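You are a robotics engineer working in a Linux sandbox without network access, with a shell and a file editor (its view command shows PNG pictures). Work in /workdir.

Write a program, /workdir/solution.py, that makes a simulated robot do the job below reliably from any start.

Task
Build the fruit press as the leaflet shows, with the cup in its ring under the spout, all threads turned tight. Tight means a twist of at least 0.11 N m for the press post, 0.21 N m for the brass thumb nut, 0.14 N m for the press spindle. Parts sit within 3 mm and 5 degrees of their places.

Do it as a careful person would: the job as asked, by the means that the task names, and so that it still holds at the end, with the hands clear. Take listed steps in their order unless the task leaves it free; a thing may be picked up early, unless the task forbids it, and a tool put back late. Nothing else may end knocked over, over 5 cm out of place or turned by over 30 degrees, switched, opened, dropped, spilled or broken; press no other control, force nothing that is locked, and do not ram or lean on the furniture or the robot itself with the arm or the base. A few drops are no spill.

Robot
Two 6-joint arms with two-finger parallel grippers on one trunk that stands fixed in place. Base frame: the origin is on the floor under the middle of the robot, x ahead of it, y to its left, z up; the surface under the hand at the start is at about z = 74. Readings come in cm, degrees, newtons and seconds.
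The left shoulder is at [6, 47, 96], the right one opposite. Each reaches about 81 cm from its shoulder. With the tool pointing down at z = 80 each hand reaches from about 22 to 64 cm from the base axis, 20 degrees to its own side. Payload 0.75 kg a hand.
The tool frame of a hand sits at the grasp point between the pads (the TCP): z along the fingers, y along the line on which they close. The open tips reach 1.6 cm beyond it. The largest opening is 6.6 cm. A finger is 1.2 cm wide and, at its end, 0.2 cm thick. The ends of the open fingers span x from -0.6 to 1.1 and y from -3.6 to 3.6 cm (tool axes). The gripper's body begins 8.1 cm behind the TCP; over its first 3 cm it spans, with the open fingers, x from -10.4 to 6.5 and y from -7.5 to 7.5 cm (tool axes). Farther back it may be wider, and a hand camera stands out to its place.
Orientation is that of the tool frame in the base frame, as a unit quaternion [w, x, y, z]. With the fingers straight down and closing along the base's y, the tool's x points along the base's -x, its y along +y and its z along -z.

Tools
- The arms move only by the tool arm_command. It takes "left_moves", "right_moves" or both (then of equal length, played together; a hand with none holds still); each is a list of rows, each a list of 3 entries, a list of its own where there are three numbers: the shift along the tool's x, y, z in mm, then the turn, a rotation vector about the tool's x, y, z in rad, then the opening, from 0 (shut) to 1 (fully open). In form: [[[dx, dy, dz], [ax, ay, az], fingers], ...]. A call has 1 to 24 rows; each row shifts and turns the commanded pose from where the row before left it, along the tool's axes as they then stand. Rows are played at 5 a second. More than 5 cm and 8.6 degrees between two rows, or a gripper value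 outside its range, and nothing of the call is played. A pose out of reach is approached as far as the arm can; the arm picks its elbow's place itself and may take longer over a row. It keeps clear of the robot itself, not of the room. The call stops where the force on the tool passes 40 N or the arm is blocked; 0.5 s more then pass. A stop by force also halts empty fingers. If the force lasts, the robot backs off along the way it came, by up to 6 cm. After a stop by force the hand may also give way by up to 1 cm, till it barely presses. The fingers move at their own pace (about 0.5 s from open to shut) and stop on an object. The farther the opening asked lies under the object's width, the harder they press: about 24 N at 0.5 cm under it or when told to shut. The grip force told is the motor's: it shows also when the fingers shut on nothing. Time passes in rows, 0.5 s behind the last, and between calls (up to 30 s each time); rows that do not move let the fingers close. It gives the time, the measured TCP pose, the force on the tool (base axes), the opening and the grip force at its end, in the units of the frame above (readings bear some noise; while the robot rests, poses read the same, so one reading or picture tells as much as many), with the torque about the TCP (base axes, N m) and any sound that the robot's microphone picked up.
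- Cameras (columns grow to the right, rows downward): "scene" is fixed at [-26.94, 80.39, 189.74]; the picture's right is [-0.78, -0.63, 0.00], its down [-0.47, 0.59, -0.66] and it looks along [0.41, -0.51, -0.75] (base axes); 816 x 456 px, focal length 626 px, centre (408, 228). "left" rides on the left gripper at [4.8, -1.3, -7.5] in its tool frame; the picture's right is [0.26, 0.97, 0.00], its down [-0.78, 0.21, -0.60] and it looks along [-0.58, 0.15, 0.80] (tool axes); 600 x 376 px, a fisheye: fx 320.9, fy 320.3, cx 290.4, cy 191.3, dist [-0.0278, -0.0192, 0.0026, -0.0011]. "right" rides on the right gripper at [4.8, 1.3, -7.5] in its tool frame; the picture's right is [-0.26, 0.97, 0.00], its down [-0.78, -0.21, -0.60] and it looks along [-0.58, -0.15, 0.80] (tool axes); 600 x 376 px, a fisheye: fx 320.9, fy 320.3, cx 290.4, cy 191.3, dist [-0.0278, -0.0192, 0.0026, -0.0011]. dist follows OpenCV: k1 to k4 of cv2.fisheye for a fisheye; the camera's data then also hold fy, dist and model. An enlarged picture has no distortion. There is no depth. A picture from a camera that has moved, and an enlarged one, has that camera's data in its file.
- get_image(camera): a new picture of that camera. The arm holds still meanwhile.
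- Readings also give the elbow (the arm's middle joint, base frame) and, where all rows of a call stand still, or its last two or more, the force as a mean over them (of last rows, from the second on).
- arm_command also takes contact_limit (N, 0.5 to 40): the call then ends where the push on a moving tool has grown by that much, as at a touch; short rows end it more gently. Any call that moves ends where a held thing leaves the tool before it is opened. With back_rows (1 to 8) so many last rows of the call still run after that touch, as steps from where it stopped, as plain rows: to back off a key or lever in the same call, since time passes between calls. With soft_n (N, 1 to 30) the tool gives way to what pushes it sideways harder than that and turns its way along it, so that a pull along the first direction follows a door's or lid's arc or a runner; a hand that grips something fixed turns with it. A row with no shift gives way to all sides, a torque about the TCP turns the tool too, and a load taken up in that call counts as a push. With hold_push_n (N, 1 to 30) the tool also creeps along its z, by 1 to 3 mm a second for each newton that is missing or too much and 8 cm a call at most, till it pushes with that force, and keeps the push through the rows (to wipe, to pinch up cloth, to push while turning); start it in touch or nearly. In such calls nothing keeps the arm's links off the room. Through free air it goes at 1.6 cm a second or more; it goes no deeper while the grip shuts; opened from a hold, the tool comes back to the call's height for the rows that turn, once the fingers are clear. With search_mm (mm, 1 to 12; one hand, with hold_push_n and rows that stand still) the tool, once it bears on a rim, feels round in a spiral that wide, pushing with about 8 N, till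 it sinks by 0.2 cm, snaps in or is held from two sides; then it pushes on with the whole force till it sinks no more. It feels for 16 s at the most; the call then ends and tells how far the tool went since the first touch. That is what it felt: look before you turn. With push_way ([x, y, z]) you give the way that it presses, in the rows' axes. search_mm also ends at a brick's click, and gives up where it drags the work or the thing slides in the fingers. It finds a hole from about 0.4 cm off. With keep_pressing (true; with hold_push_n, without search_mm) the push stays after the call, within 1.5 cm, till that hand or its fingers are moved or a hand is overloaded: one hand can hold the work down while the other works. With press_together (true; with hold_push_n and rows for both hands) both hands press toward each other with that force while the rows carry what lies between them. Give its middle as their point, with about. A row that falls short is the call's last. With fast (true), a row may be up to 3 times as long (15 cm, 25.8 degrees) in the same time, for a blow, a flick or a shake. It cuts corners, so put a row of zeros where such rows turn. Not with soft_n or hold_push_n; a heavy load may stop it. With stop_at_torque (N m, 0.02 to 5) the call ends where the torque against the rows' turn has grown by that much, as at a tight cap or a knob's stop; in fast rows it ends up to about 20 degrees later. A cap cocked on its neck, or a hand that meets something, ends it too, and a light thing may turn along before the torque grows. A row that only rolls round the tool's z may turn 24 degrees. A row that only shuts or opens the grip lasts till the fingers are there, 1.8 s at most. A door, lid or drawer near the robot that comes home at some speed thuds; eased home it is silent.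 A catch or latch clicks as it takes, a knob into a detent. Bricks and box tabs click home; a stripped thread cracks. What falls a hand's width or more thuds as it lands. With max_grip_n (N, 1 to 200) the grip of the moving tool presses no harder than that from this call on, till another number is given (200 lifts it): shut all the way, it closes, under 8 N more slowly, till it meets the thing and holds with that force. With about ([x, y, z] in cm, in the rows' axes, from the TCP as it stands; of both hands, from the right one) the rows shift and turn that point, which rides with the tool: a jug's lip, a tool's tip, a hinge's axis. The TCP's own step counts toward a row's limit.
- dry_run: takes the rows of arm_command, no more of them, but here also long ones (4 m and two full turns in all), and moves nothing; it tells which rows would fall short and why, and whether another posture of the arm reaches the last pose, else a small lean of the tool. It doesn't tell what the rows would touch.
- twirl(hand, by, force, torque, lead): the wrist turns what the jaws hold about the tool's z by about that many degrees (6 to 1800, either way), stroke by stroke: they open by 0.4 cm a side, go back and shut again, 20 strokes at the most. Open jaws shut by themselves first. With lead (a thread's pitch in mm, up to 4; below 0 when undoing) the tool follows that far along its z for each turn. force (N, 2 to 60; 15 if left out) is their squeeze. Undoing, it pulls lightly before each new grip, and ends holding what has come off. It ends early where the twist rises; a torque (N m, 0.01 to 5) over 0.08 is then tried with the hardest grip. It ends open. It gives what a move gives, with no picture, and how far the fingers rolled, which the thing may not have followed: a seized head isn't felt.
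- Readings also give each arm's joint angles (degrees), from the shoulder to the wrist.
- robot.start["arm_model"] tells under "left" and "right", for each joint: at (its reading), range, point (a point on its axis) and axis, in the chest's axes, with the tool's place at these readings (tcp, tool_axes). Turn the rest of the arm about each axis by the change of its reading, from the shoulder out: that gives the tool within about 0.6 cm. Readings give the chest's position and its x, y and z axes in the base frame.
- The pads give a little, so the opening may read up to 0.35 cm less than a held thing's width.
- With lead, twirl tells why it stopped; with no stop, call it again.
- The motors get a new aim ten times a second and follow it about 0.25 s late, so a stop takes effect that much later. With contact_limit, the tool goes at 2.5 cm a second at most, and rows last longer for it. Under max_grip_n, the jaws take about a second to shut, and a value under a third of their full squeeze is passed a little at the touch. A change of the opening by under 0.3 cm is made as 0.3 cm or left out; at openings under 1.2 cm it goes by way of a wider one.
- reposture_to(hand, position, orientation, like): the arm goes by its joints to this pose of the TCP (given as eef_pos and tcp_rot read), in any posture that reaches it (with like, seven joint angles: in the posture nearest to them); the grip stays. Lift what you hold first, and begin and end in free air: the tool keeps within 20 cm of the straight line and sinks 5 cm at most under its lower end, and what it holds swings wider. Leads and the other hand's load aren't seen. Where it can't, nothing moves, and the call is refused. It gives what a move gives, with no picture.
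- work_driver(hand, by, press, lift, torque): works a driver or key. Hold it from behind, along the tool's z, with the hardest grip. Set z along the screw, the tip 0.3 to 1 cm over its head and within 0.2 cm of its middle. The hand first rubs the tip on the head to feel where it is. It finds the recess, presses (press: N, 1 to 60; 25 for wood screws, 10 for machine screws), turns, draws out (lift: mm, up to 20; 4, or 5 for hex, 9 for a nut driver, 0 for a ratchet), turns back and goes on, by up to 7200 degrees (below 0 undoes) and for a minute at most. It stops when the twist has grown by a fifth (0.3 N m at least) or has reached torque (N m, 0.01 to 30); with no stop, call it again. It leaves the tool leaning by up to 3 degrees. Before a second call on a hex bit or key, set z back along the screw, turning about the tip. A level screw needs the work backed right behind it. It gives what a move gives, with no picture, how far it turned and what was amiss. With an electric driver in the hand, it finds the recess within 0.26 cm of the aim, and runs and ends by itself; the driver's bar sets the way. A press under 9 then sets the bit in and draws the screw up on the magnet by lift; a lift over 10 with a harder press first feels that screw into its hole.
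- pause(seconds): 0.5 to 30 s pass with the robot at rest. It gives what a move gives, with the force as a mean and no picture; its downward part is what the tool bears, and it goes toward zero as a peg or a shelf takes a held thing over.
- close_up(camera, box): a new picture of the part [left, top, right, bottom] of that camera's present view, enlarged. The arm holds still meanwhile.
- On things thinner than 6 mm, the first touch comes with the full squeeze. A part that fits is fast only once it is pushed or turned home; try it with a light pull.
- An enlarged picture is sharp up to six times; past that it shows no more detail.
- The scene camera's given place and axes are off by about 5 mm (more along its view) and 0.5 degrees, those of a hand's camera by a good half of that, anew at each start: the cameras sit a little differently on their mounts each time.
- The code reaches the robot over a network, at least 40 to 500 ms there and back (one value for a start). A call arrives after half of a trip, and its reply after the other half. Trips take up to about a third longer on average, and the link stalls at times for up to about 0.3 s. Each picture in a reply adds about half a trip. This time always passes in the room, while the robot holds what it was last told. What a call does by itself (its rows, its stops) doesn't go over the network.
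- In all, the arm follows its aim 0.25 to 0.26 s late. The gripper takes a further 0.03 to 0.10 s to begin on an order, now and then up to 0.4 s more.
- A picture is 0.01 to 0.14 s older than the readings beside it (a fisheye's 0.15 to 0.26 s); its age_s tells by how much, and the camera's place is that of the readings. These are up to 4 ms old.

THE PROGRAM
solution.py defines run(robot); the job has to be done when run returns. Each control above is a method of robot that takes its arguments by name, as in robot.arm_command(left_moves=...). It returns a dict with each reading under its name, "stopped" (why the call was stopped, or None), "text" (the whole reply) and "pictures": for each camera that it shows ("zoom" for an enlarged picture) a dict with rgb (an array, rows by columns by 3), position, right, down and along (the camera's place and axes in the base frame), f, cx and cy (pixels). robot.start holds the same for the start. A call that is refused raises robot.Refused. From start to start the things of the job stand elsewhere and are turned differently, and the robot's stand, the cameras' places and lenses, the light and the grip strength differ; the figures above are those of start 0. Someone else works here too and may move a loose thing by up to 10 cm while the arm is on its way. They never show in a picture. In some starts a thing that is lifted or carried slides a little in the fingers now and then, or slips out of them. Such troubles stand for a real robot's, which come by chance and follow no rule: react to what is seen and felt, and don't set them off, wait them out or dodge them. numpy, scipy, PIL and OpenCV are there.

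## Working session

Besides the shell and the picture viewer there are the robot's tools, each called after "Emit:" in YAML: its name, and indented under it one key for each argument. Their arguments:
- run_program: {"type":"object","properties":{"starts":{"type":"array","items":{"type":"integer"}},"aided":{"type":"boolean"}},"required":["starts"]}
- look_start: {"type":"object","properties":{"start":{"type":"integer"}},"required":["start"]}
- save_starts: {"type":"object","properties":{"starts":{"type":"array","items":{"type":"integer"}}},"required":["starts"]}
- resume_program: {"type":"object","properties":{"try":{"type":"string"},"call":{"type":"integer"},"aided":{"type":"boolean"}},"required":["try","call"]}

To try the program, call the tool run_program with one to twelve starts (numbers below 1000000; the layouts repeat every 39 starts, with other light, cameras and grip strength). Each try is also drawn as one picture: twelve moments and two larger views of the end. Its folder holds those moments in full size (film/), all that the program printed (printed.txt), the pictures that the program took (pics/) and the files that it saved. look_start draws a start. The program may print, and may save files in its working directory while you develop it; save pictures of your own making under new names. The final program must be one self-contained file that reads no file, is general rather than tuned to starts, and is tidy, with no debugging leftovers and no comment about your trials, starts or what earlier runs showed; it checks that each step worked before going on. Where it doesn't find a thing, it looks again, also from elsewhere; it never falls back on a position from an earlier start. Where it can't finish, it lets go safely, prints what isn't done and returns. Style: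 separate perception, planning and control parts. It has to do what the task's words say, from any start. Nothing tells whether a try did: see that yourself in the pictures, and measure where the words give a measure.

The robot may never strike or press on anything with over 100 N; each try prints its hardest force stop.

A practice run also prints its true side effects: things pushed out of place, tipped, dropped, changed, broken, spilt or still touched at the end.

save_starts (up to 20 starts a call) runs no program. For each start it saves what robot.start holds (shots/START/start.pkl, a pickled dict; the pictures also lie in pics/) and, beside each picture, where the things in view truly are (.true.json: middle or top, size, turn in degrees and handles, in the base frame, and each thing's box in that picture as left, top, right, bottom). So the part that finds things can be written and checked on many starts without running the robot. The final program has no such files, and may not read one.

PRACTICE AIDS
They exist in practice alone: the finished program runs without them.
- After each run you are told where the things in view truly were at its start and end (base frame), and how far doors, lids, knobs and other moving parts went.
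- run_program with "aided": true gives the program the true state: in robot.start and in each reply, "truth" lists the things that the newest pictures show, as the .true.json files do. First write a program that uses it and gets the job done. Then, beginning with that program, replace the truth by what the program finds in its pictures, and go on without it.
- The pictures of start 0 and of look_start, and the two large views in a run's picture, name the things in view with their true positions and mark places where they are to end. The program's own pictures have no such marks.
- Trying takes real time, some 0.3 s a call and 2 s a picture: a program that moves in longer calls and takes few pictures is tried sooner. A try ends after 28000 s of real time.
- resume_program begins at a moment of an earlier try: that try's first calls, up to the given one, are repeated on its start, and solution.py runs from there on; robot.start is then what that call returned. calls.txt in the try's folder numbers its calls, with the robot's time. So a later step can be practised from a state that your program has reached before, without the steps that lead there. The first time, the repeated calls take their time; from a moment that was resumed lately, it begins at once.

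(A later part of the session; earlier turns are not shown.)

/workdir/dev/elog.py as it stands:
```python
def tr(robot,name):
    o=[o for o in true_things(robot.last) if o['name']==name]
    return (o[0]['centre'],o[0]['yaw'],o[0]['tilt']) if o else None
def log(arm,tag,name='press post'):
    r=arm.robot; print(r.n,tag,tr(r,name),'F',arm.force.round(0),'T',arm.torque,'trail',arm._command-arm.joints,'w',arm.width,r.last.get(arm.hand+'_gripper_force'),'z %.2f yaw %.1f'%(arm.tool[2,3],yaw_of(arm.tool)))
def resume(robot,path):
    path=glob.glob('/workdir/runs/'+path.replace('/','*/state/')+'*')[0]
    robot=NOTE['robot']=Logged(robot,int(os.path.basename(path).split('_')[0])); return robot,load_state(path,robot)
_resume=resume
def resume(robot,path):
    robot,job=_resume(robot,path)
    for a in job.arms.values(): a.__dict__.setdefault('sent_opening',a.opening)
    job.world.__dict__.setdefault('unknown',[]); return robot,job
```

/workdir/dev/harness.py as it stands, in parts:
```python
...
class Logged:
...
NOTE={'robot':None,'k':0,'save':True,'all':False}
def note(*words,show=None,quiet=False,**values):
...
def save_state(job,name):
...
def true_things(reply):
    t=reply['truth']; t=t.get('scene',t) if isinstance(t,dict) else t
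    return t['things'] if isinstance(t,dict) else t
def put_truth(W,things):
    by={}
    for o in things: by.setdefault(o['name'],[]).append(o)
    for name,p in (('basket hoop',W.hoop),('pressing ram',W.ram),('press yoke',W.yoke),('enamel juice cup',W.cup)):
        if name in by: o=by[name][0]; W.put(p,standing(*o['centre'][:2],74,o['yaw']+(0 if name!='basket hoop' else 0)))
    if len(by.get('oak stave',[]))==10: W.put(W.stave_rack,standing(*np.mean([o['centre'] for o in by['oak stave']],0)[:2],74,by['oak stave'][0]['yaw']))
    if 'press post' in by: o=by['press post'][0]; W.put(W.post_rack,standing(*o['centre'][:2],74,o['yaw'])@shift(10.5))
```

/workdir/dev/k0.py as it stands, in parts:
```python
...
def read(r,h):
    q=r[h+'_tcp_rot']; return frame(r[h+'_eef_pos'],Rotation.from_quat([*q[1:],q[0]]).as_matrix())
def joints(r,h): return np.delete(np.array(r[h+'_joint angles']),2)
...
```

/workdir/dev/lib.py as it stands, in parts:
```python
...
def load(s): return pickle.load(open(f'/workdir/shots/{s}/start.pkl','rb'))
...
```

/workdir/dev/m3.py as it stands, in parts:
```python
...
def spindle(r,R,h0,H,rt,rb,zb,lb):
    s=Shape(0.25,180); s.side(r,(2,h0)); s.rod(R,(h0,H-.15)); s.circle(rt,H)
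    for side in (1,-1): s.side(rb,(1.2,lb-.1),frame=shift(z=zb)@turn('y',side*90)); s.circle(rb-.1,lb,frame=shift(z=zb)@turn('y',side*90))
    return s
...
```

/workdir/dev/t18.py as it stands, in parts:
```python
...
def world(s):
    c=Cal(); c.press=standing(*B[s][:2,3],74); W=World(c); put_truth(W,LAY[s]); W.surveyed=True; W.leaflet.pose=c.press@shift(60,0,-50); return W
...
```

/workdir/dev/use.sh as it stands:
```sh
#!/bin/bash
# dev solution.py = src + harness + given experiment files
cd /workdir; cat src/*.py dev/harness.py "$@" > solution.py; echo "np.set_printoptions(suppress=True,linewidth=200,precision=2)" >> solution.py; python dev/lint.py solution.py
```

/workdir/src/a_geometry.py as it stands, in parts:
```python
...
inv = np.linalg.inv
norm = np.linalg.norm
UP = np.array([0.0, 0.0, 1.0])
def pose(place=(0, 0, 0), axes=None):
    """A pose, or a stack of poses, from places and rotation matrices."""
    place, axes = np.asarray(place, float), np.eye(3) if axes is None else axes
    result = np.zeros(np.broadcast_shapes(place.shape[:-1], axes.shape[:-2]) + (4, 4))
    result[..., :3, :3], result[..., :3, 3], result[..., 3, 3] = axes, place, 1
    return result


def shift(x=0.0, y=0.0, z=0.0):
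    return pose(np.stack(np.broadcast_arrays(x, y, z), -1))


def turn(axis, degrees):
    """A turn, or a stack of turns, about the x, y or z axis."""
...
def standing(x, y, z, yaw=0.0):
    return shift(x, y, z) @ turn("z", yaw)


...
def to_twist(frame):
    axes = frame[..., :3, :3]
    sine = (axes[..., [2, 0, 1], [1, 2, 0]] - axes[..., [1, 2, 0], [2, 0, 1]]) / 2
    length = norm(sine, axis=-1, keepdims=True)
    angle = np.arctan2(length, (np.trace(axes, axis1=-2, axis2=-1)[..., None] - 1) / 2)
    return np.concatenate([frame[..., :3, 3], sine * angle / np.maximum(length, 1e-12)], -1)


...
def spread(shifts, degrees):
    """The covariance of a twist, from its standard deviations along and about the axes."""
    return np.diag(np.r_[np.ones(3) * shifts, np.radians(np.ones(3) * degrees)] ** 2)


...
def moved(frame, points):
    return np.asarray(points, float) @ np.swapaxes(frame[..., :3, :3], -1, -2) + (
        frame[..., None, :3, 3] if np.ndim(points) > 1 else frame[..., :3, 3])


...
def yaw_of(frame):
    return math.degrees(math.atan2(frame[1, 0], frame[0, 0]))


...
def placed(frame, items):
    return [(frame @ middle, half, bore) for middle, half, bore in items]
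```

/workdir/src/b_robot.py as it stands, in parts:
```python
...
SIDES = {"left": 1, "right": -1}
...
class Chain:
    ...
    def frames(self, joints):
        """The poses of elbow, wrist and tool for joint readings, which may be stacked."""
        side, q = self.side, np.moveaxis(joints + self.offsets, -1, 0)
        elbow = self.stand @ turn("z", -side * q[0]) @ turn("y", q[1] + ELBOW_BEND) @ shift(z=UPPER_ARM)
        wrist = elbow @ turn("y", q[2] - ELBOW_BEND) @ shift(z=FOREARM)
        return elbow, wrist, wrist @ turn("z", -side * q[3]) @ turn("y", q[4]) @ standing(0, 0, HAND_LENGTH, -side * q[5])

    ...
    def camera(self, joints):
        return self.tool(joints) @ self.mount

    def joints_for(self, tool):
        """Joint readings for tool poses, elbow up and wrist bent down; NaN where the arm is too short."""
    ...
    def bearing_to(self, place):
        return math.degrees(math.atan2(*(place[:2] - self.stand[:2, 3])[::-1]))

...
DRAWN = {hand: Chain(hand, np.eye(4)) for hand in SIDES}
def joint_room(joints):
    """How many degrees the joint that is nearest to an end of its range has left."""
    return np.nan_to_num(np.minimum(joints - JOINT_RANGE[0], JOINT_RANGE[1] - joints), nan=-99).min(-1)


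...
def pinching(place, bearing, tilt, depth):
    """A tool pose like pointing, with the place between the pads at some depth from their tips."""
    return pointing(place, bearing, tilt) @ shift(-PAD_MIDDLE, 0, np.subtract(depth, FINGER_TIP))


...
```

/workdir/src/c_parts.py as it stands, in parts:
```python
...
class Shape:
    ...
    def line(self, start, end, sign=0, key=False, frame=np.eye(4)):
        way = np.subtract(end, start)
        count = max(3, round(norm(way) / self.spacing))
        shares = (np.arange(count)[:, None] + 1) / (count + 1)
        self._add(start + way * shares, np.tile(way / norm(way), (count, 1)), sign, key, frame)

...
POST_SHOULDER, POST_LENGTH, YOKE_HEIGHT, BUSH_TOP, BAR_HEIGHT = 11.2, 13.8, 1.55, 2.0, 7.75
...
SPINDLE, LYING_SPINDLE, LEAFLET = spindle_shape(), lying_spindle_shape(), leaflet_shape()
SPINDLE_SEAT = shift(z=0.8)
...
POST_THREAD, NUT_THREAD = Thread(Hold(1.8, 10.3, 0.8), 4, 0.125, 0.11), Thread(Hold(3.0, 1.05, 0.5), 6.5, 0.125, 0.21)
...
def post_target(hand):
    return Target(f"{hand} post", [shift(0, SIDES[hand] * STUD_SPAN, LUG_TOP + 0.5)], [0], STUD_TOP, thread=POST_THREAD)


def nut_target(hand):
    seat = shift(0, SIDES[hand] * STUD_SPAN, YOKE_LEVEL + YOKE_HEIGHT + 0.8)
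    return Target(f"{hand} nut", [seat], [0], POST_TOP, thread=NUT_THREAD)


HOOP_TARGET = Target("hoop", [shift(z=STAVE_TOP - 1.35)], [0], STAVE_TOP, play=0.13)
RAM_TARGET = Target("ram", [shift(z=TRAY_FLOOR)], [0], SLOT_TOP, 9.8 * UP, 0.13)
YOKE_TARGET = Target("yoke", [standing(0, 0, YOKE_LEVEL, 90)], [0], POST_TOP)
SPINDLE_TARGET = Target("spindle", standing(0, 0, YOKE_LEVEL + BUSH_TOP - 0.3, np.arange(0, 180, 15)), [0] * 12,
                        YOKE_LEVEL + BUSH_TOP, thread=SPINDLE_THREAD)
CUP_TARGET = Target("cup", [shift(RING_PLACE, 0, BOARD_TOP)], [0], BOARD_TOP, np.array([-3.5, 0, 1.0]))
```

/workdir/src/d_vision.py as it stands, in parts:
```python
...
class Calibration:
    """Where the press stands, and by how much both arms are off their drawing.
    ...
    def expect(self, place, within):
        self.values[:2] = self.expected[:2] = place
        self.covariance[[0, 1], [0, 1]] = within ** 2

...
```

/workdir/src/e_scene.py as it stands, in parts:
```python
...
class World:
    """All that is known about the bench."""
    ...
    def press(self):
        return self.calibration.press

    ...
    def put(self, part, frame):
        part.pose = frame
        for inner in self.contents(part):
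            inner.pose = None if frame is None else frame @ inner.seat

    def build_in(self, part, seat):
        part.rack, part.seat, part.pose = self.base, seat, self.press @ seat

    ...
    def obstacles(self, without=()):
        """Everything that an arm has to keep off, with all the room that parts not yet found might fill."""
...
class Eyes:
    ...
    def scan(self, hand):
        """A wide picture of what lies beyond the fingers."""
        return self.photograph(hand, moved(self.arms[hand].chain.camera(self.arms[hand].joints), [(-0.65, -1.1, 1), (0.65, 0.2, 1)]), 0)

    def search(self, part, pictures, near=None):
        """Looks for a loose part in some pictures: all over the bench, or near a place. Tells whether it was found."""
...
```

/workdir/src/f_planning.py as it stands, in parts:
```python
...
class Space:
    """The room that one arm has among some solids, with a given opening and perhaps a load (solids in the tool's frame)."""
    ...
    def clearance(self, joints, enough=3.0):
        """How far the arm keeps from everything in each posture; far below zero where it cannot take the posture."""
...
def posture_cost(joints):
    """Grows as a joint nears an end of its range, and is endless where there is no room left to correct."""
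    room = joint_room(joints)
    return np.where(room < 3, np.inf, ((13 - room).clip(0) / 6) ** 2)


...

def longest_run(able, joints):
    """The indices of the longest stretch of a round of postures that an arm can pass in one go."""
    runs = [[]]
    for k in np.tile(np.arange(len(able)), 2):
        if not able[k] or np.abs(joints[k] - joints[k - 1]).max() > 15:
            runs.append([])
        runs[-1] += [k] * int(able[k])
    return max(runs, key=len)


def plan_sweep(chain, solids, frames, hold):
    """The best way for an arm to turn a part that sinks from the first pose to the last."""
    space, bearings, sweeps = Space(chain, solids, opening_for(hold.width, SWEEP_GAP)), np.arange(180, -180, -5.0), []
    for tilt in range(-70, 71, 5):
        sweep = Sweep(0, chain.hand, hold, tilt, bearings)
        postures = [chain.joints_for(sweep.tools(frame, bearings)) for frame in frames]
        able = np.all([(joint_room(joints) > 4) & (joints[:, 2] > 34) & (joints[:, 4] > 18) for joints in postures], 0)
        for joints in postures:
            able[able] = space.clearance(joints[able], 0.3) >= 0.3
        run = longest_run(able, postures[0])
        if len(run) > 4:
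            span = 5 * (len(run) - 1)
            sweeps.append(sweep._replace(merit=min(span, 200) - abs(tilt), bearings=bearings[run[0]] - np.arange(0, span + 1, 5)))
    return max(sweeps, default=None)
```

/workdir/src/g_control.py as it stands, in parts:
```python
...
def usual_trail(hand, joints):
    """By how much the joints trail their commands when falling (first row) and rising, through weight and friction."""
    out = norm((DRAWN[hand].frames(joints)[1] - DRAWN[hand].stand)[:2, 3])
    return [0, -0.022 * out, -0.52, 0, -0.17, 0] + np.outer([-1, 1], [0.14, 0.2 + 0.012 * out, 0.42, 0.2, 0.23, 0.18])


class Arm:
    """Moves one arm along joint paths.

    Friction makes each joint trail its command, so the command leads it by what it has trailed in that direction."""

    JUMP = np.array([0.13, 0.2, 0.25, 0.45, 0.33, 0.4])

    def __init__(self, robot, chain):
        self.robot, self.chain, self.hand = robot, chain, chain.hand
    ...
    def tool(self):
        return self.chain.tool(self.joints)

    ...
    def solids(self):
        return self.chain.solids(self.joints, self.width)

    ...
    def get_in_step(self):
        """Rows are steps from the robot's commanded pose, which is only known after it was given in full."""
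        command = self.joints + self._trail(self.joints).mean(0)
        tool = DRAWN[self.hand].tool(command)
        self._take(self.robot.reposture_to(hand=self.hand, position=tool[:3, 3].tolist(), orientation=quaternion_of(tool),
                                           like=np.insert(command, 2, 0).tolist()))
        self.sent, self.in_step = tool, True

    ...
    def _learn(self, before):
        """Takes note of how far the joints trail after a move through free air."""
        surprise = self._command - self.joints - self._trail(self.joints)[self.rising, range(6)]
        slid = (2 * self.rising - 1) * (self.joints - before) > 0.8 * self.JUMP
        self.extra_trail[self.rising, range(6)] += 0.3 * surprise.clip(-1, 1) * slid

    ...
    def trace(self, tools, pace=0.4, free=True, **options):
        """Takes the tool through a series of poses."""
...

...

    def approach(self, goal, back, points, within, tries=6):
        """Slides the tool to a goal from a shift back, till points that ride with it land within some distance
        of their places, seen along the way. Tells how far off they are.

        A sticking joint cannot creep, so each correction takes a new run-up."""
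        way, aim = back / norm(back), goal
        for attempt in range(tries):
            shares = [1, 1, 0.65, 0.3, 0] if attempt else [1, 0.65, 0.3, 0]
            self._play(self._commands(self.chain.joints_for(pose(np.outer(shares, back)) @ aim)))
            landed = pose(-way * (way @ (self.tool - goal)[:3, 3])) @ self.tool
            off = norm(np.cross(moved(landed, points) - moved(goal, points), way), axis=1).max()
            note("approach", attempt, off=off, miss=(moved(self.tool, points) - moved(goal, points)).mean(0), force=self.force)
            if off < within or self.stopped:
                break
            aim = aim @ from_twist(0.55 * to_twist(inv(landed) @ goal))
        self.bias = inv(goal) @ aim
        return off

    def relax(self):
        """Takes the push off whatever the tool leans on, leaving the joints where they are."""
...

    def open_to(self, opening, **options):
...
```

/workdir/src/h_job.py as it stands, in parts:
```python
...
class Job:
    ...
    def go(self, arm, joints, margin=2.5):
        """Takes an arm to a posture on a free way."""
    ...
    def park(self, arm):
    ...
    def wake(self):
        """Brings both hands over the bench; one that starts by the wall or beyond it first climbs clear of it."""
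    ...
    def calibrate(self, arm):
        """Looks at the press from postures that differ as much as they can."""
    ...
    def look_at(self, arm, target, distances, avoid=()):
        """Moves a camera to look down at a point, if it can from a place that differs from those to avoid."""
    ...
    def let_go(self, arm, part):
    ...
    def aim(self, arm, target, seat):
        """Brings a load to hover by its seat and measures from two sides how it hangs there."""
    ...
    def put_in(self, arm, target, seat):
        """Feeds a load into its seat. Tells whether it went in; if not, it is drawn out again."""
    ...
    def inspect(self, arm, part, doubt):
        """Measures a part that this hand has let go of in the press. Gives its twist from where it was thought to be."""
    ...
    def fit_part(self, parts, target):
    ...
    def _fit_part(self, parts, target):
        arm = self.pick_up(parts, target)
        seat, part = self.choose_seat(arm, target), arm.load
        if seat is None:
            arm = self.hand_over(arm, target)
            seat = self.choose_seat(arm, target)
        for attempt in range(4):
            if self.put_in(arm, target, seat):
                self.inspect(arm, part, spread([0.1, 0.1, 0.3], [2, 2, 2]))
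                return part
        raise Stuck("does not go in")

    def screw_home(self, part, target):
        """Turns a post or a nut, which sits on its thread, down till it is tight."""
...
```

```bash
cd /workdir; export OMP_NUM_THREADS=1 OPENBLAS_NUM_THREADS=1; cat > /tmp/r.py <<'E'
import pickle,numpy as np
np.set_printoptions(suppress=True,precision=4)
G,S,T,U,L,grp=pickle.load(open('/tmp/trail.pkl','rb'))
for j in range(6):
  for name,k in (('empty',(S[:,j]!=0)&~L),('load',(S[:,j]!=0)&L)):
    s=S[k,j]; t=T[k,j]; g=G[k,j,2]
    A=np.c_[g,s,s*np.abs(g)]; w=np.ones(k.sum())
    for _ in range(5):
        c=np.linalg.lstsq(A*w[:,None],t*w,rcond=1e-4)[0]; r=t-A@c; w=1/np.sqrt(1+(r/0.3)**2)
    per=[np.median((r*s)[grp[k]==n]) for n in sorted(set(grp[k]))]; off=[np.median(r[grp[k]==n]) for n in sorted(set(grp[k]))]
    print(j,name,k.sum(),'%.2f'%r.std(),c,'g range',np.percentile(g,[5,95]).round(),'per-run friction sd %.2f off sd %.2f'%(np.std(per),np.std(off)))
E
python /tmp/r.py
```

```text
0 empty 393 0.16 [0.     0.1608 0.    ] g range [0. 0.] per-run friction sd 0.05 off sd 0.07
0 load 54 0.15 [0.     0.0945 0.    ] g range [0. 0.] per-run friction sd 0.09 off sd 0.13
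1 empty 298 0.21 [ 0.0224 -0.018   0.0165] g range [-57. -22.] per-run friction sd 0.06 off sd 0.09
1 load 28 0.33 [ 0.0314 -0.6133  0.0328] g range [-60. -40.] per-run friction sd 0.26 off sd 0.23
2 empty 330 0.32 [0.0141 0.3146 0.0051] g range [-35. -22.] per-run friction sd 0.07 off sd 0.13
2 load 50 0.59 [ 0.0089  1.6864 -0.0385] g range [-35. -28.] per-run friction sd 0.38 off sd 0.38
3 empty 364 0.31 [0.0525 0.1798 0.0087] g range [-6.  6.] per-run friction sd 0.07 off sd 0.10
3 load 45 0.34 [0.0902 0.1164 0.0081] g range [-3.  5.] per-run friction sd 0.08 off sd 0.13
4 empty 375 0.24 [ 0.03    0.1878 -0.0038] g range [-7.  5.] per-run friction sd 0.07 off sd 0.10
4 load 67 0.35 [0.0798 0.1273 0.0143] g range [-5.  2.] per-run friction sd 0.11 off sd 0.19
5 empty 441 0.35 [0.     0.2019 0.    ] g range [0. 0.] per-run friction sd 0.07 off sd 0.09
5 load 75 0.43 [0.     0.3073 0.    ] g range [0. 0.] per-run friction sd 0.27 off sd 0.28
```

```bash
cd /workdir; python - <<'E'
p='src/g_control.py'; s=open(p).read()
old=s[s.index("    out = norm((DRAWN[hand].frames(joints)[1]"):s.index("class Arm:")]
s=s.replace(old,'''    heights = (DRAWN[hand].tool(joints + np.degrees(0.001) * np.eye(7, 6, -1)) @ shift(z=-10))[:, 2, 3]
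    levers = (heights[1:] - heights[0]) / 0.001
    friction = [0.16, 0.05, 0.31, 0.18, 0.18, 0.2] + np.abs(levers) * [0, 0.015, 0.005, 0.009, 0, 0]
    return levers * [0, 0.0224, 0.0141, 0.052, 0.03, 0] + np.outer([-1, 1], friction)


''')
s=s.replace("+= 0.3 * surprise.clip(-1, 1) * slid","+= 0.1 * surprise.clip(-1, 1) * slid")
s=s.replace('''    def approach(self, goal, back, points, within, tries=6):
        """Slides the tool to a goal from a shift back, till points that ride with it land within some distance
        of their places, seen along the way. Tells how far off they are.
''','''    def approach(self, goal, back, points, within, tries=6, way=None):
        """Slides the tool to a goal from a shift back, till points that ride with it land within some distance
        of their places, seen along a way (that of the slide, if none is given). Tells how far off they are.
''').replace("way, aim = back / norm(back), goal","way, aim = back / norm(back) if way is None else way, goal")
open(p,'w').write(s)

p='src/f_planning.py'; s=open(p).read()
s=s.replace('''    """Grows as a joint nears an end of its range, and is endless where there is no room left to correct."""
    room = joint_room(joints)
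    return np.where(room < 3, np.inf, ((13 - room).clip(0) / 6) ** 2)''','''    """Grows as a joint nears an end of its range or the arm straightens; endless where no room is left to correct."""
    room = joint_room(joints)
    return np.where(room < 3, np.inf, ((13 - room).clip(0) / 6) ** 2 + ((48 - joints[..., 2]).clip(0) / 14) ** 2)''')
s=s.replace('''        able = np.all([(joint_room(joints) > 4) & (joints[:, 2] > 34) & (joints[:, 4] > 18) for joints in postures], 0)
''','''        able = nimble(np.array(postures)).all(0)
''')
s=s.replace('''def longest_run(''','''def nimble(joints):
    """Whether postures are far enough from the ends of the joints' ranges and from a straight elbow or wrist."""
    return (joint_room(joints) > 4) & (joints[..., 2] > 36) & (joints[..., 4] > 18)


def longest_run(''')
s=s.rstrip()+'''


class Crank(namedtuple("Crank", "merit hand bearing tilt first")):
    """How shut fingers push the spindle's bar round: their bearing and tilt, and the azimuth at which a stroke begins."""

    RADIUS, DIP, SPAN, LEAD, HOP = 3.3, 1.0, 210, 57, shift(z=3.2)

    def tools(self, foot, angles):
        """The tool's poses at some angles of a stroke, for a spindle whose foot is at a given place."""
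        places = moved(standing(*foot, self.first - np.asarray(angles)), (self.RADIUS, 0, BAR_HEIGHT))
        return pinching(places, self.bearing, self.tilt, self.DIP / math.cos(math.radians(self.tilt)))


def plan_crank(chain, solids, top, home):
    """The best way for an arm to crank the spindle, whose foot sinks from one place to another."""
    bearing, angles, cranks = chain.bearing_to(top), np.arange(0, Crank.SPAN + 1, 10), []
    high, low = Space(chain, solids + placed(pose(top), SPINDLE.solids[:2]), 0), Space(chain, solids, 0)
    for tilt, early in itertools.product(range(0, 61, 5), (75, 90, 105)):
        crank = Crank(-tilt - early / 10, chain.hand, bearing, tilt, bearing + 180 + early)
        postures = chain.joints_for(np.array([crank.tools(top, angles), crank.tools(home, angles), Crank.HOP @ crank.tools(top, angles)]))
        if nimble(postures).all() and min(high.clearance(postures[0]).min(), low.clearance(postures[1]).min()) > 0.2:
            cranks.append(crank)
    return max(cranks, default=None)


'''
open(p,'w').write(s)
p='src/c_parts.py'; s=open(p).read()
s=s.replace("np.array([-3.5, 0, 1.0]))","np.array([-3.0, 0, 1.0]), 0.13)")
open(p,'w').write(s)
E
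cat > dev/t35.py <<'E'
exec(open('/workdir/dev/lib.py').read())
bases=pickle.load(open('/workdir/dev/bases.pkl','rb'))
xy={0:(41,10),5:(50,-1),9:(52,0),11:(56,7),22:(56,-5),23:(46,5),28:(53,0),31:(56,8),32:(41,-3),34:(40,15),14:(55,6),38:(57,14),7:(40,1),19:(52,-5)}
for s,(x,y) in xy.items():
    cal=Calibration({h:np.eye(4) for h in SIDES}); cal.expect((x,y),1); W=World(cal); W.unknown=[]; W.leaflet.pose=shift(200,0,0)
    W.build_in(W.yoke,YOKE_TARGET.seats[0]); W.build_in(W.hoop,HOOP_TARGET.seats[0]); W.build_in(W.ram,RAM_TARGET.seats[0])
    for p,n,h in zip(W.posts,W.nuts,SIDES): W.build_in(p,post_target(h).seats[0]@shift(z=-.5)); W.build_in(n,nut_target(h).seats[0]@shift(z=-.8))
    t=time.time()
    print(s,[c and (c.hand,c.tilt,round(c.first-c.bearing-180)) for c in [plan_crank(ch,W.obstacles(),np.array([x,y,74+19.9]),np.array([x,y,74+16.88])) for ch in cal.chains.values()]],'%.1fs'%(time.time()-t),end=' | ')
    for n,h in zip(W.nuts,SIDES):
        top=W.press@nut_target(h).seats[0]
        print([c and (c.tilt,int(np.ptp(c.bearings))) for c in [plan_sweep(ch,W.obstacles([n]),[top,top@shift(z=-.8)],NUT_THREAD.hold) for ch in cal.chains.values()]],end=' ')
    print()
E
export OMP_NUM_THREADS=1 OPENBLAS_NUM_THREADS=1; python dev/t35.py
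```

```text
0 [('left', 5, 90), ('right', 45, 105)] 0.1s | [(0, 325), None] [(40, 145), (35, 155)] 
5 [('left', 40, 105), ('right', 35, 105)] 0.1s | [(25, 150), (50, 25)] [(55, 25), (25, 165)] 
9 [('left', 45, 105), ('right', 45, 105)] 0.1s | [(40, 150), (55, 20)] [(55, 20), (40, 150)] 
11 [('left', 40, 105), None] 0.1s | [(30, 150), None] [(55, 25), (40, 80)] 
22 [None, ('right', 40, 105)] 0.0s | [(40, 90), (60, 25)] [None, (35, 145)] 
23 [('left', 25, 90), ('right', 40, 105)] 0.1s | [(0, 325), (55, 20)] [(40, 75), (25, 150)] 
28 [('left', 45, 105), ('right', 45, 105)] 0.1s | [(40, 145), None] [None, (40, 145)] 
31 [('left', 35, 105), None] 0.1s | [(35, 160), None] [(55, 30), (40, 75)] 
32 [('left', 30, 90), ('right', 20, 90)] 0.1s | [(0, 325), (40, 95)] [(50, 40), (0, 325)] 
34 [('left', 0, 75), None] 0.1s | [(0, 325), None] [(0, 325), (40, 125)] 
14 [('left', 40, 105), None] 0.0s | [(30, 155), None] [(55, 30), (40, 95)] 
38 [('left', 30, 90), None] 0.1s | [(10, 170), None] [(40, 70), (55, 25)] 
7 [('left', 20, 105), ('right', 25, 90)] 0.1s | [(0, 325), (40, 60)] [(40, 80), (0, 325)] 
19 [('left', 55, 105), ('right', 35, 90)] 0.1s | [(40, 125), (50, 30)] [None, (5, 170)] 
```

```bash
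cd /workdir; cat >> src/h_job.py <<'E'

    def slide_in(self, arm, target, seat):
        """Sets a load down short of its seat and slides it there. Tells whether it got there."""
        part, press = arm.load, self.world.press
        self.aim(arm, target, seat)
        goal, back = press @ shift(z=-0.1) @ seat @ inv(part.in_tool), press[:3, :3] @ (target.hover * [1, 1, 0])
        arm.line(pose(back) @ goal, 0.25, free=False)
        arm.line(pose(back / 3) @ goal, 0.25, free=False)
        off = arm.approach(goal, back / 3, [part.in_tool[:3, 3]], target.play, way=UP)
        note("slid", at=to_twist(inv(self.world.press @ seat) @ arm.load_pose) * [1, 1, 1, 57, 57, 57], force=arm.force)
        arm.relax()
        self.world.build_in(part, seat)
        self.let_go(arm, part)
        return off < 2 * target.play
E
python - <<'E'
p='/workdir/src/h_job.py'; s=open(p).read()
s=s.replace("            if self.put_in(arm, target, seat):","            if (self.slide_in if target.hover[0] else self.put_in)(arm, target, seat):")
open(p,'w').write(s)
E
cat > dev/e25.py <<'E'
def crank_test(job,limit):
    W=job.world; part=W.spindle; top=part.pose[:3,3].copy(); home=np.r_[top[:2],74+16.8]
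    crank=max(c for c in [plan_crank(a.chain,W.obstacles([part]),top,home) for a in job.arms.values()] if c)
    arm=job.arms[crank.hand]; note('crank',crank)
    start=(crank.first-yaw_of(part.pose)-Crank.LEAD)%180; foot=top.copy(); arm.opening=0
    job.go(arm,arm.chain.joints_for(Crank.HOP@crank.tools(foot,start)))
    for stroke in range(40):
        first=crank.tools(foot,start)
        arm.line(Crank.HOP@first,0.5); arm.line(first,0.4)
        a=start; stuck=False
        while a<Crank.SPAN:
            b=min(Crank.SPAN,a+(8 if stuck else 30)); T=crank.tools(foot,np.linspace(a,b,4)[1:]); a=b
            arm.trace(T,0.35,free=False)
            way=(crank.tools(foot,a+1)-T[-1])[:3,3]; way/=norm(way); d=(T[-1]@shift(.3,0,1)-arm.tool@shift(.3,0,1))[:3,3]
            note('push',stroke,a=int(a),lag=d@way,up=-d[2],F=-arm.force@way,force=arm.force,torque=arm.torque,dq=arm.chain.joints_for(T[-1])-arm.joints)
            stuck=stuck or d@way>0.9
            if stuck and (-arm.force@way>limit or arm.stopped or d@way>4): break
        here=moved(arm.tool,(.3,0,.6)); az=math.degrees(math.atan2(*(here-foot)[1::-1]))
        if stuck and not arm.stopped: arm.trace(crank.tools(foot,[crank.first-az-8]),0.35,free=False)
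        if not arm.in_step: arm.get_in_step()
        arm.line(Crank.HOP@arm.tool,0.4)
        if stroke<3 or stroke%3==2 or stuck:
            W.build_in(part,inv(W.press)@standing(*foot,az-25)); job.inspect(arm,part,spread([.05,.05,.4],[.7,.7,10])); foot=np.r_[top[:2],part.pose[2,3]]
            note('bar',stroke,a=(crank.first-yaw_of(part.pose))%180,finger=(crank.first-az)%360,z=foot[2]-74)
        if stuck and a<Crank.SPAN: break
        start=0
    arm.open_to(2); job.park(arm)
def run(robot):
    robot=NOTE['robot']=Logged(robot); job=Job(robot); job.wake(); W=job.world
    for a in job.arms.values(): job.calibrate(a); job.park(a)
    put_truth(W,true_things(robot.start)); W.put(W.spindle,W.post_rack.pose@SPINDLE_SEAT@turn('z',90)); W.unknown=[]
    pics=[]; a=job.arms['right']
    for k in range(2):
        job.look_at(a,W.spindle.pose[:3,3]+[0,0,5],(26,32),[p.camera[:3,3] for p in pics]); pics.append(job.eyes.scan('right'))
    job.eyes.search(W.spindle,pics,W.spindle.pose[:3,3])
    try:
        job.fit_part([W.ram],RAM_TARGET); save_state(job,'ram')
        for h in SIDES:
            t=post_target(h); p=job.fit_part([p for p in W.posts if p.rack is W.post_rack],t); job.screw_home(p,t); save_state(job,'post')
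        job.fit_part([W.yoke],YOKE_TARGET); save_state(job,'yoke')
        for h in SIDES:
            t=nut_target(h); p=job.fit_part([p for p in W.nuts if p.rack is W.post_rack],t); job.screw_home(p,t); save_state(job,'nut')
        job.fit_part([W.spindle],SPINDLE_TARGET); save_state(job,'spindleon')
        crank_test(job,35 if abs(W.press[0,3]-46)<1 else 14); save_state(job,'spindle')
    except Stuck as e:
        print('STUCK',e); save_state(job,'stuck')
    if not any(a.load for a in job.arms.values()):
        job.fit_part([W.cup],CUP_TARGET); save_state(job,'cup')
        for a in job.arms.values(): job.park(a)
E
dev/use.sh dev/elog.py dev/e25.py
```

```text
(no output)
```

Emit:
run_program:
  starts: [23,26,21]
  aided: true

```text
start 23: the program crashed; ended at 1131 s after 438 calls; force stops 1, the hardest at 40 N; side effects: fp nut is still touched; picture: runs/031_start23/film.png
truly, at the start (base frame, cm): oak stave middle [53.6, 41.9, 79.7], turned -99.0 degrees; oak stave middle [53.0, 37.8, 79.7], turned -99.0 degrees; oak stave middle [52.3, 33.6, 79.7], turned -99.0 degrees; oak stave middle [51.6, 29.5, 79.7], turned -99.0 degrees; oak stave middle [50.9, 25.3, 79.7], turned -99.0 degrees; oak stave middle [59.2, 41.0, 79.7], turned -99.0 degrees; oak stave middle [58.5, 36.9, 79.7], turned -99.0 degrees; oak stave middle [57.8, 32.7, 79.7], turned -99.0 degrees; oak stave middle [57.1, 28.6, 79.7], turned -99.0 degrees; oak stave middle [56.5, 24.4, 79.7], turned -99.0 degrees; basket hoop middle [56.4, -28.4, 74.8], turned -36.0 degrees; pressing ram middle [37.7, 30.0, 79.6], turned -80.0 degrees; press yoke middle [30.6, -24.9, 75.0], turned -89.0 degrees; enamel juice cup middle [36.4, 42.1, 75.7], turned -166.0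 degrees; press post middle [38.3, -14.4, 83.7], turned -88.0 degrees; brass thumb nut middle [38.5, -19.3, 77.5], turned -88.0 degrees
truly, at the end (base frame, cm): oak stave middle [53.6, 41.9, 79.7], turned -99.0 degrees; oak stave middle [53.0, 37.8, 79.7], turned -99.0 degrees; oak stave middle [52.3, 33.6, 79.7], turned -99.0 degrees; oak stave middle [51.6, 29.5, 79.7], turned -99.0 degrees; oak stave middle [50.9, 25.3, 79.7], turned -99.0 degrees; oak stave middle [59.2, 41.0, 79.7], turned -99.0 degrees; oak stave middle [58.5, 36.9, 79.7], turned -99.0 degrees; oak stave middle [57.8, 32.7, 79.7], turned -99.0 degrees; oak stave middle [57.1, 28.6, 79.7], turned -99.0 degrees; oak stave middle [56.5, 24.4, 79.7], turned -99.0 degrees; basket hoop middle [56.4, -28.4, 74.8], turned -36.0 degrees; pressing ram middle [45.9, 5.0, 85.3], turned 106.0 degrees; press yoke middle [46.1, 5.0, 93.2], turned -90.0 degrees; enamel juice cup middle [36.4, 42.1, 75.7], turned -166.0 degrees; press post middle [46.0, 15.8, 87.9], turned -166.0 degrees; brass thumb nut middle [46.0, 15.8, 94.6], turned -102.0 degrees
   STOP 324 stopped in row 15 (left hand): the held thing left the tool; the commanded pose is now the measured one
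   STOP 329 stopped in row 5 (left hand): the held thing left the tool; the commanded pose is now the measured one
   STOP 437 stopped in row 13 (right hand): the force on the tool passed its limit at 40 N (the readings are from after the stop); the commanded pose is now the measured one
Traceback (most recent call last):
  File "solution.py", line 2162, in run
    t=nut_target(h); p=job.fit_part([p for p in W.nuts if p.rack is W.post_rack],t); job.screw_home(p,t); save_state(job,'nut')
                                                                                     ~~~~~~~~~~~~~~^^^^^
  File "solution.py", line 2006, in screw_home
    arm.trace(sweep.tools(frames[-1], sweep.bearings[::-1]), 1.3)
    ~~~~~~~~~^^^^^^^^^^^^^^^^^^^^^^^^^^^^^^^^^^^^^^^^^^^^^^^^^^^^
  File "solution.py", line 1653, in trace
    return self.follow(path, pace, free, **options)
           ~~~~~~~~~~~^^^^^^^^^^^^^^^^^^^^^^^^^^^^^
  File "solution.py", line 1641, in follow
    self._play(self._commands(np.stack([np.interp(marks, run, angles) for angles in path.T], 1)), **options)
    ~~~~~~~~~~^^^^^^^^^^^^^^^^^^^^^^^^^^^^^^^^^^^^^^^^^^^^^^^^^^^^^^^^^^^^^^^^^^^^^^^^^^^^^^^^^^^^^^^^^^^^^^
  File "solution.py", line 1605, in _play
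    reply = self.robot.arm_command(**{self.hand + "_moves": rows}, **options)
  File "solution.py", line 2039, in call
    r=f(**kw); e={k:v for k,v in r.items() if k!='pictures'}
Refused: row 10 steps farther than a row can; nothing moved

start 26: the program crashed; ended at 968 s after 364 calls; force stops 0; side effects: none; picture: runs/031_start26/film.png
truly, at the start (base frame, cm): oak stave middle [57.2, 49.4, 79.7], turned -91.0 degrees; oak stave middle [57.1, 45.2, 79.7], turned -91.0 degrees; oak stave middle [57.0, 41.0, 79.7], turned -91.0 degrees; oak stave middle [57.0, 36.8, 79.7], turned -91.0 degrees; oak stave middle [56.9, 32.6, 79.7], turned -91.0 degrees; oak stave middle [62.8, 49.2, 79.7], turned -91.0 degrees; oak stave middle [62.7, 45.0, 79.7], turned -91.0 degrees; oak stave middle [62.6, 40.9, 79.7], turned -91.0 degrees; oak stave middle [62.6, 36.7, 79.7], turned -91.0 degrees; oak stave middle [62.5, 32.5, 79.7], turned -91.0 degrees; basket hoop middle [62.0, -22.7, 74.8], turned -176.0 degrees; pressing ram middle [39.2, 32.9, 79.6], turned 87.0 degrees; press yoke middle [36.9, -18.1, 75.0], turned -88.0 degrees; enamel juice cup middle [36.9, 51.4, 75.7], turned 149.0 degrees; press post middle [45.2, -10.2, 83.7], turned -90.0 degrees; brass thumb nut middle [45.2, -15.1, 77.5], turned -90.0 degrees
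truly, at the end (base frame, cm): oak stave middle [57.2, 49.4, 79.7], turned -91.0 degrees; oak stave middle [57.1, 45.2, 79.7], turned -91.0 degrees; oak stave middle [57.0, 41.0, 79.7], turned -91.0 degrees; oak stave middle [57.0, 36.8, 79.7], turned -91.0 degrees; oak stave middle [56.9, 32.6, 79.7], turned -91.0 degrees; oak stave middle [62.8, 49.2, 79.7], turned -91.0 degrees; oak stave middle [62.7, 45.0, 79.7], turned -91.0 degrees; oak stave middle [62.6, 40.9, 79.7], turned -91.0 degrees; oak stave middle [62.6, 36.7, 79.7], turned -91.0 degrees; oak stave middle [62.5, 32.5, 79.7], turned -91.0 degrees; basket hoop middle [62.0, -22.7, 74.8], turned -176.0 degrees; pressing ram middle [51.1, 9.9, 85.3], turned 106.0 degrees; press yoke middle [51.1, 10.0, 93.2], turned 90.0 degrees; enamel juice cup middle [36.9, 51.4, 75.7], turned 149.0 degrees; press post middle [51.0, 20.8, 87.9], turned -161.0 degrees; brass thumb nut middle [51.0, 20.8, 94.6], turned -60.0 degrees
Trying again, since the ram has to be found again: it is no longer where it was.
   STOP 363 stopped in row 12 (left hand): the held thing left the tool; the commanded pose is now the measured one
Traceback (most recent call last):
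  File "solution.py", line 2162, in run
    t=nut_target(h); p=job.fit_part([p for p in W.nuts if p.rack is W.post_rack],t); job.screw_home(p,t); save_state(job,'nut')
                                                                                     ~~~~~~~~~~~~~~^^^^^
  File "solution.py", line 2006, in screw_home
    arm.trace(sweep.tools(frames[-1], sweep.bearings[::-1]), 1.3)
    ~~~~~~~~~^^^^^^^^^^^^^^^^^^^^^^^^^^^^^^^^^^^^^^^^^^^^^^^^^^^^
  File "solution.py", line 1653, in trace
    return self.follow(path, pace, free, **options)
           ~~~~~~~~~~~^^^^^^^^^^^^^^^^^^^^^^^^^^^^^
  File "solution.py", line 1641, in follow
    self._play(self._commands(np.stack([np.interp(marks, run, angles) for angles in path.T], 1)), **options)
    ~~~~~~~~~~^^^^^^^^^^^^^^^^^^^^^^^^^^^^^^^^^^^^^^^^^^^^^^^^^^^^^^^^^^^^^^^^^^^^^^^^^^^^^^^^^^^^^^^^^^^^^^
  File "solution.py", line 1605, in _play
    reply = self.robot.arm_command(**{self.hand + "_moves": rows}, **options)
  File "solution.py", line 2039, in call
    r=f(**kw); e={k:v for k,v in r.items() if k!='pictures'}
Refused: row 5 steps farther than a row can; nothing moved

start 21: the program crashed; ended at 757 s after 283 calls; force stops 0; side effects: none; picture: runs/031_start21/film.png
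truly, at the start (base frame, cm): oak stave middle [50.2, 41.4, 79.7], turned -90.0 degrees; oak stave middle [50.2, 37.2, 79.7], turned -90.0 degrees; oak stave middle [50.2, 33.0, 79.7], turned -90.0 degrees; oak stave middle [50.2, 28.8, 79.7], turned -90.0 degrees; oak stave middle [50.2, 24.6, 79.7], turned -90.0 degrees; oak stave middle [55.8, 41.4, 79.7], turned -90.0 degrees; oak stave middle [55.8, 37.2, 79.7], turned -90.0 degrees; oak stave middle [55.8, 33.0, 79.7], turned -90.0 degrees; oak stave middle [55.8, 28.8, 79.7], turned -90.0 degrees; oak stave middle [55.8, 24.6, 79.7], turned -90.0 degrees; basket hoop middle [59.2, -20.5, 74.8], turned 14.0 degrees; pressing ram middle [72.6, 34.1, 79.6], turned -56.0 degrees; press yoke middle [34.2, -24.7, 75.0], turned -89.0 degrees; enamel juice cup middle [40.3, 45.3, 75.7], turned -89.0 degrees; press post middle [43.8, -12.7, 83.7], turned -88.0 degrees; brass thumb nut middle [44.0, -17.6, 77.5], turned -88.0 degrees
truly, at the end (base frame, cm): oak stave middle [50.2, 41.4, 79.7], turned -90.0 degrees; oak stave middle [50.2, 37.2, 79.7], turned -90.0 degrees; oak stave middle [50.2, 33.0, 79.7], turned -90.0 degrees; oak stave middle [50.2, 28.8, 79.7], turned -90.0 degrees; oak stave middle [50.2, 24.6, 79.7], turned -90.0 degrees; oak stave middle [55.8, 41.4, 79.7], turned -90.0 degrees; oak stave middle [55.8, 37.2, 79.7], turned -90.0 degrees; oak stave middle [55.8, 33.0, 79.7], turned -90.0 degrees; oak stave middle [55.8, 28.8, 79.7], turned -90.0 degrees; oak stave middle [55.8, 24.6, 79.7], turned -90.0 degrees; basket hoop middle [59.2, -20.5, 74.8], turned 14.0 degrees; pressing ram middle [51.0, 5.0, 85.3], turned -110.0 degrees; press yoke middle [50.9, 4.9, 93.2], turned 90.0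 degrees; enamel juice cup middle [40.3, 45.3, 75.7], turned -89.0 degrees; press post middle [51.0, 15.8, 87.9], turned -30.0 degrees; brass thumb nut middle [44.0, -17.6, 77.5], turned -88.0 degrees
   STOP 282 stopped in row 4 (left hand): the held thing left the tool; the commanded pose is now the measured one
Traceback (most recent call last):
  File "solution.py", line 2162, in run
    t=nut_target(h); p=job.fit_part([p for p in W.nuts if p.rack is W.post_rack],t); job.screw_home(p,t); save_state(job,'nut')
                                                                                     ~~~~~~~~~~~~~~^^^^^
  File "solution.py", line 2006, in screw_home
    arm.trace(sweep.tools(frames[-1], sweep.bearings[::-1]), 1.3)
    ~~~~~~~~~^^^^^^^^^^^^^^^^^^^^^^^^^^^^^^^^^^^^^^^^^^^^^^^^^^^^
  File "solution.py", line 1653, in trace
    return self.follow(path, pace, free, **options)
           ~~~~~~~~~~~^^^^^^^^^^^^^^^^^^^^^^^^^^^^^
  File "solution.py", line 1641, in follow
    self._play(self._commands(np.stack([np.interp(marks, run, angles) for angles in path.T], 1)), **options)
    ~~~~~~~~~~^^^^^^^^^^^^^^^^^^^^^^^^^^^^^^^^^^^^^^^^^^^^^^^^^^^^^^^^^^^^^^^^^^^^^^^^^^^^^^^^^^^^^^^^^^^^^^
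  File "solution.py", line 1605, in _play
    reply = self.robot.arm_command(**{self.hand + "_moves": rows}, **options)
  File "solution.py", line 2039, in call
    r=f(**kw); e={k:v for k,v in r.items() if k!='pictures'}
Refused: row 4 steps farther than a row can; nothing moved
```

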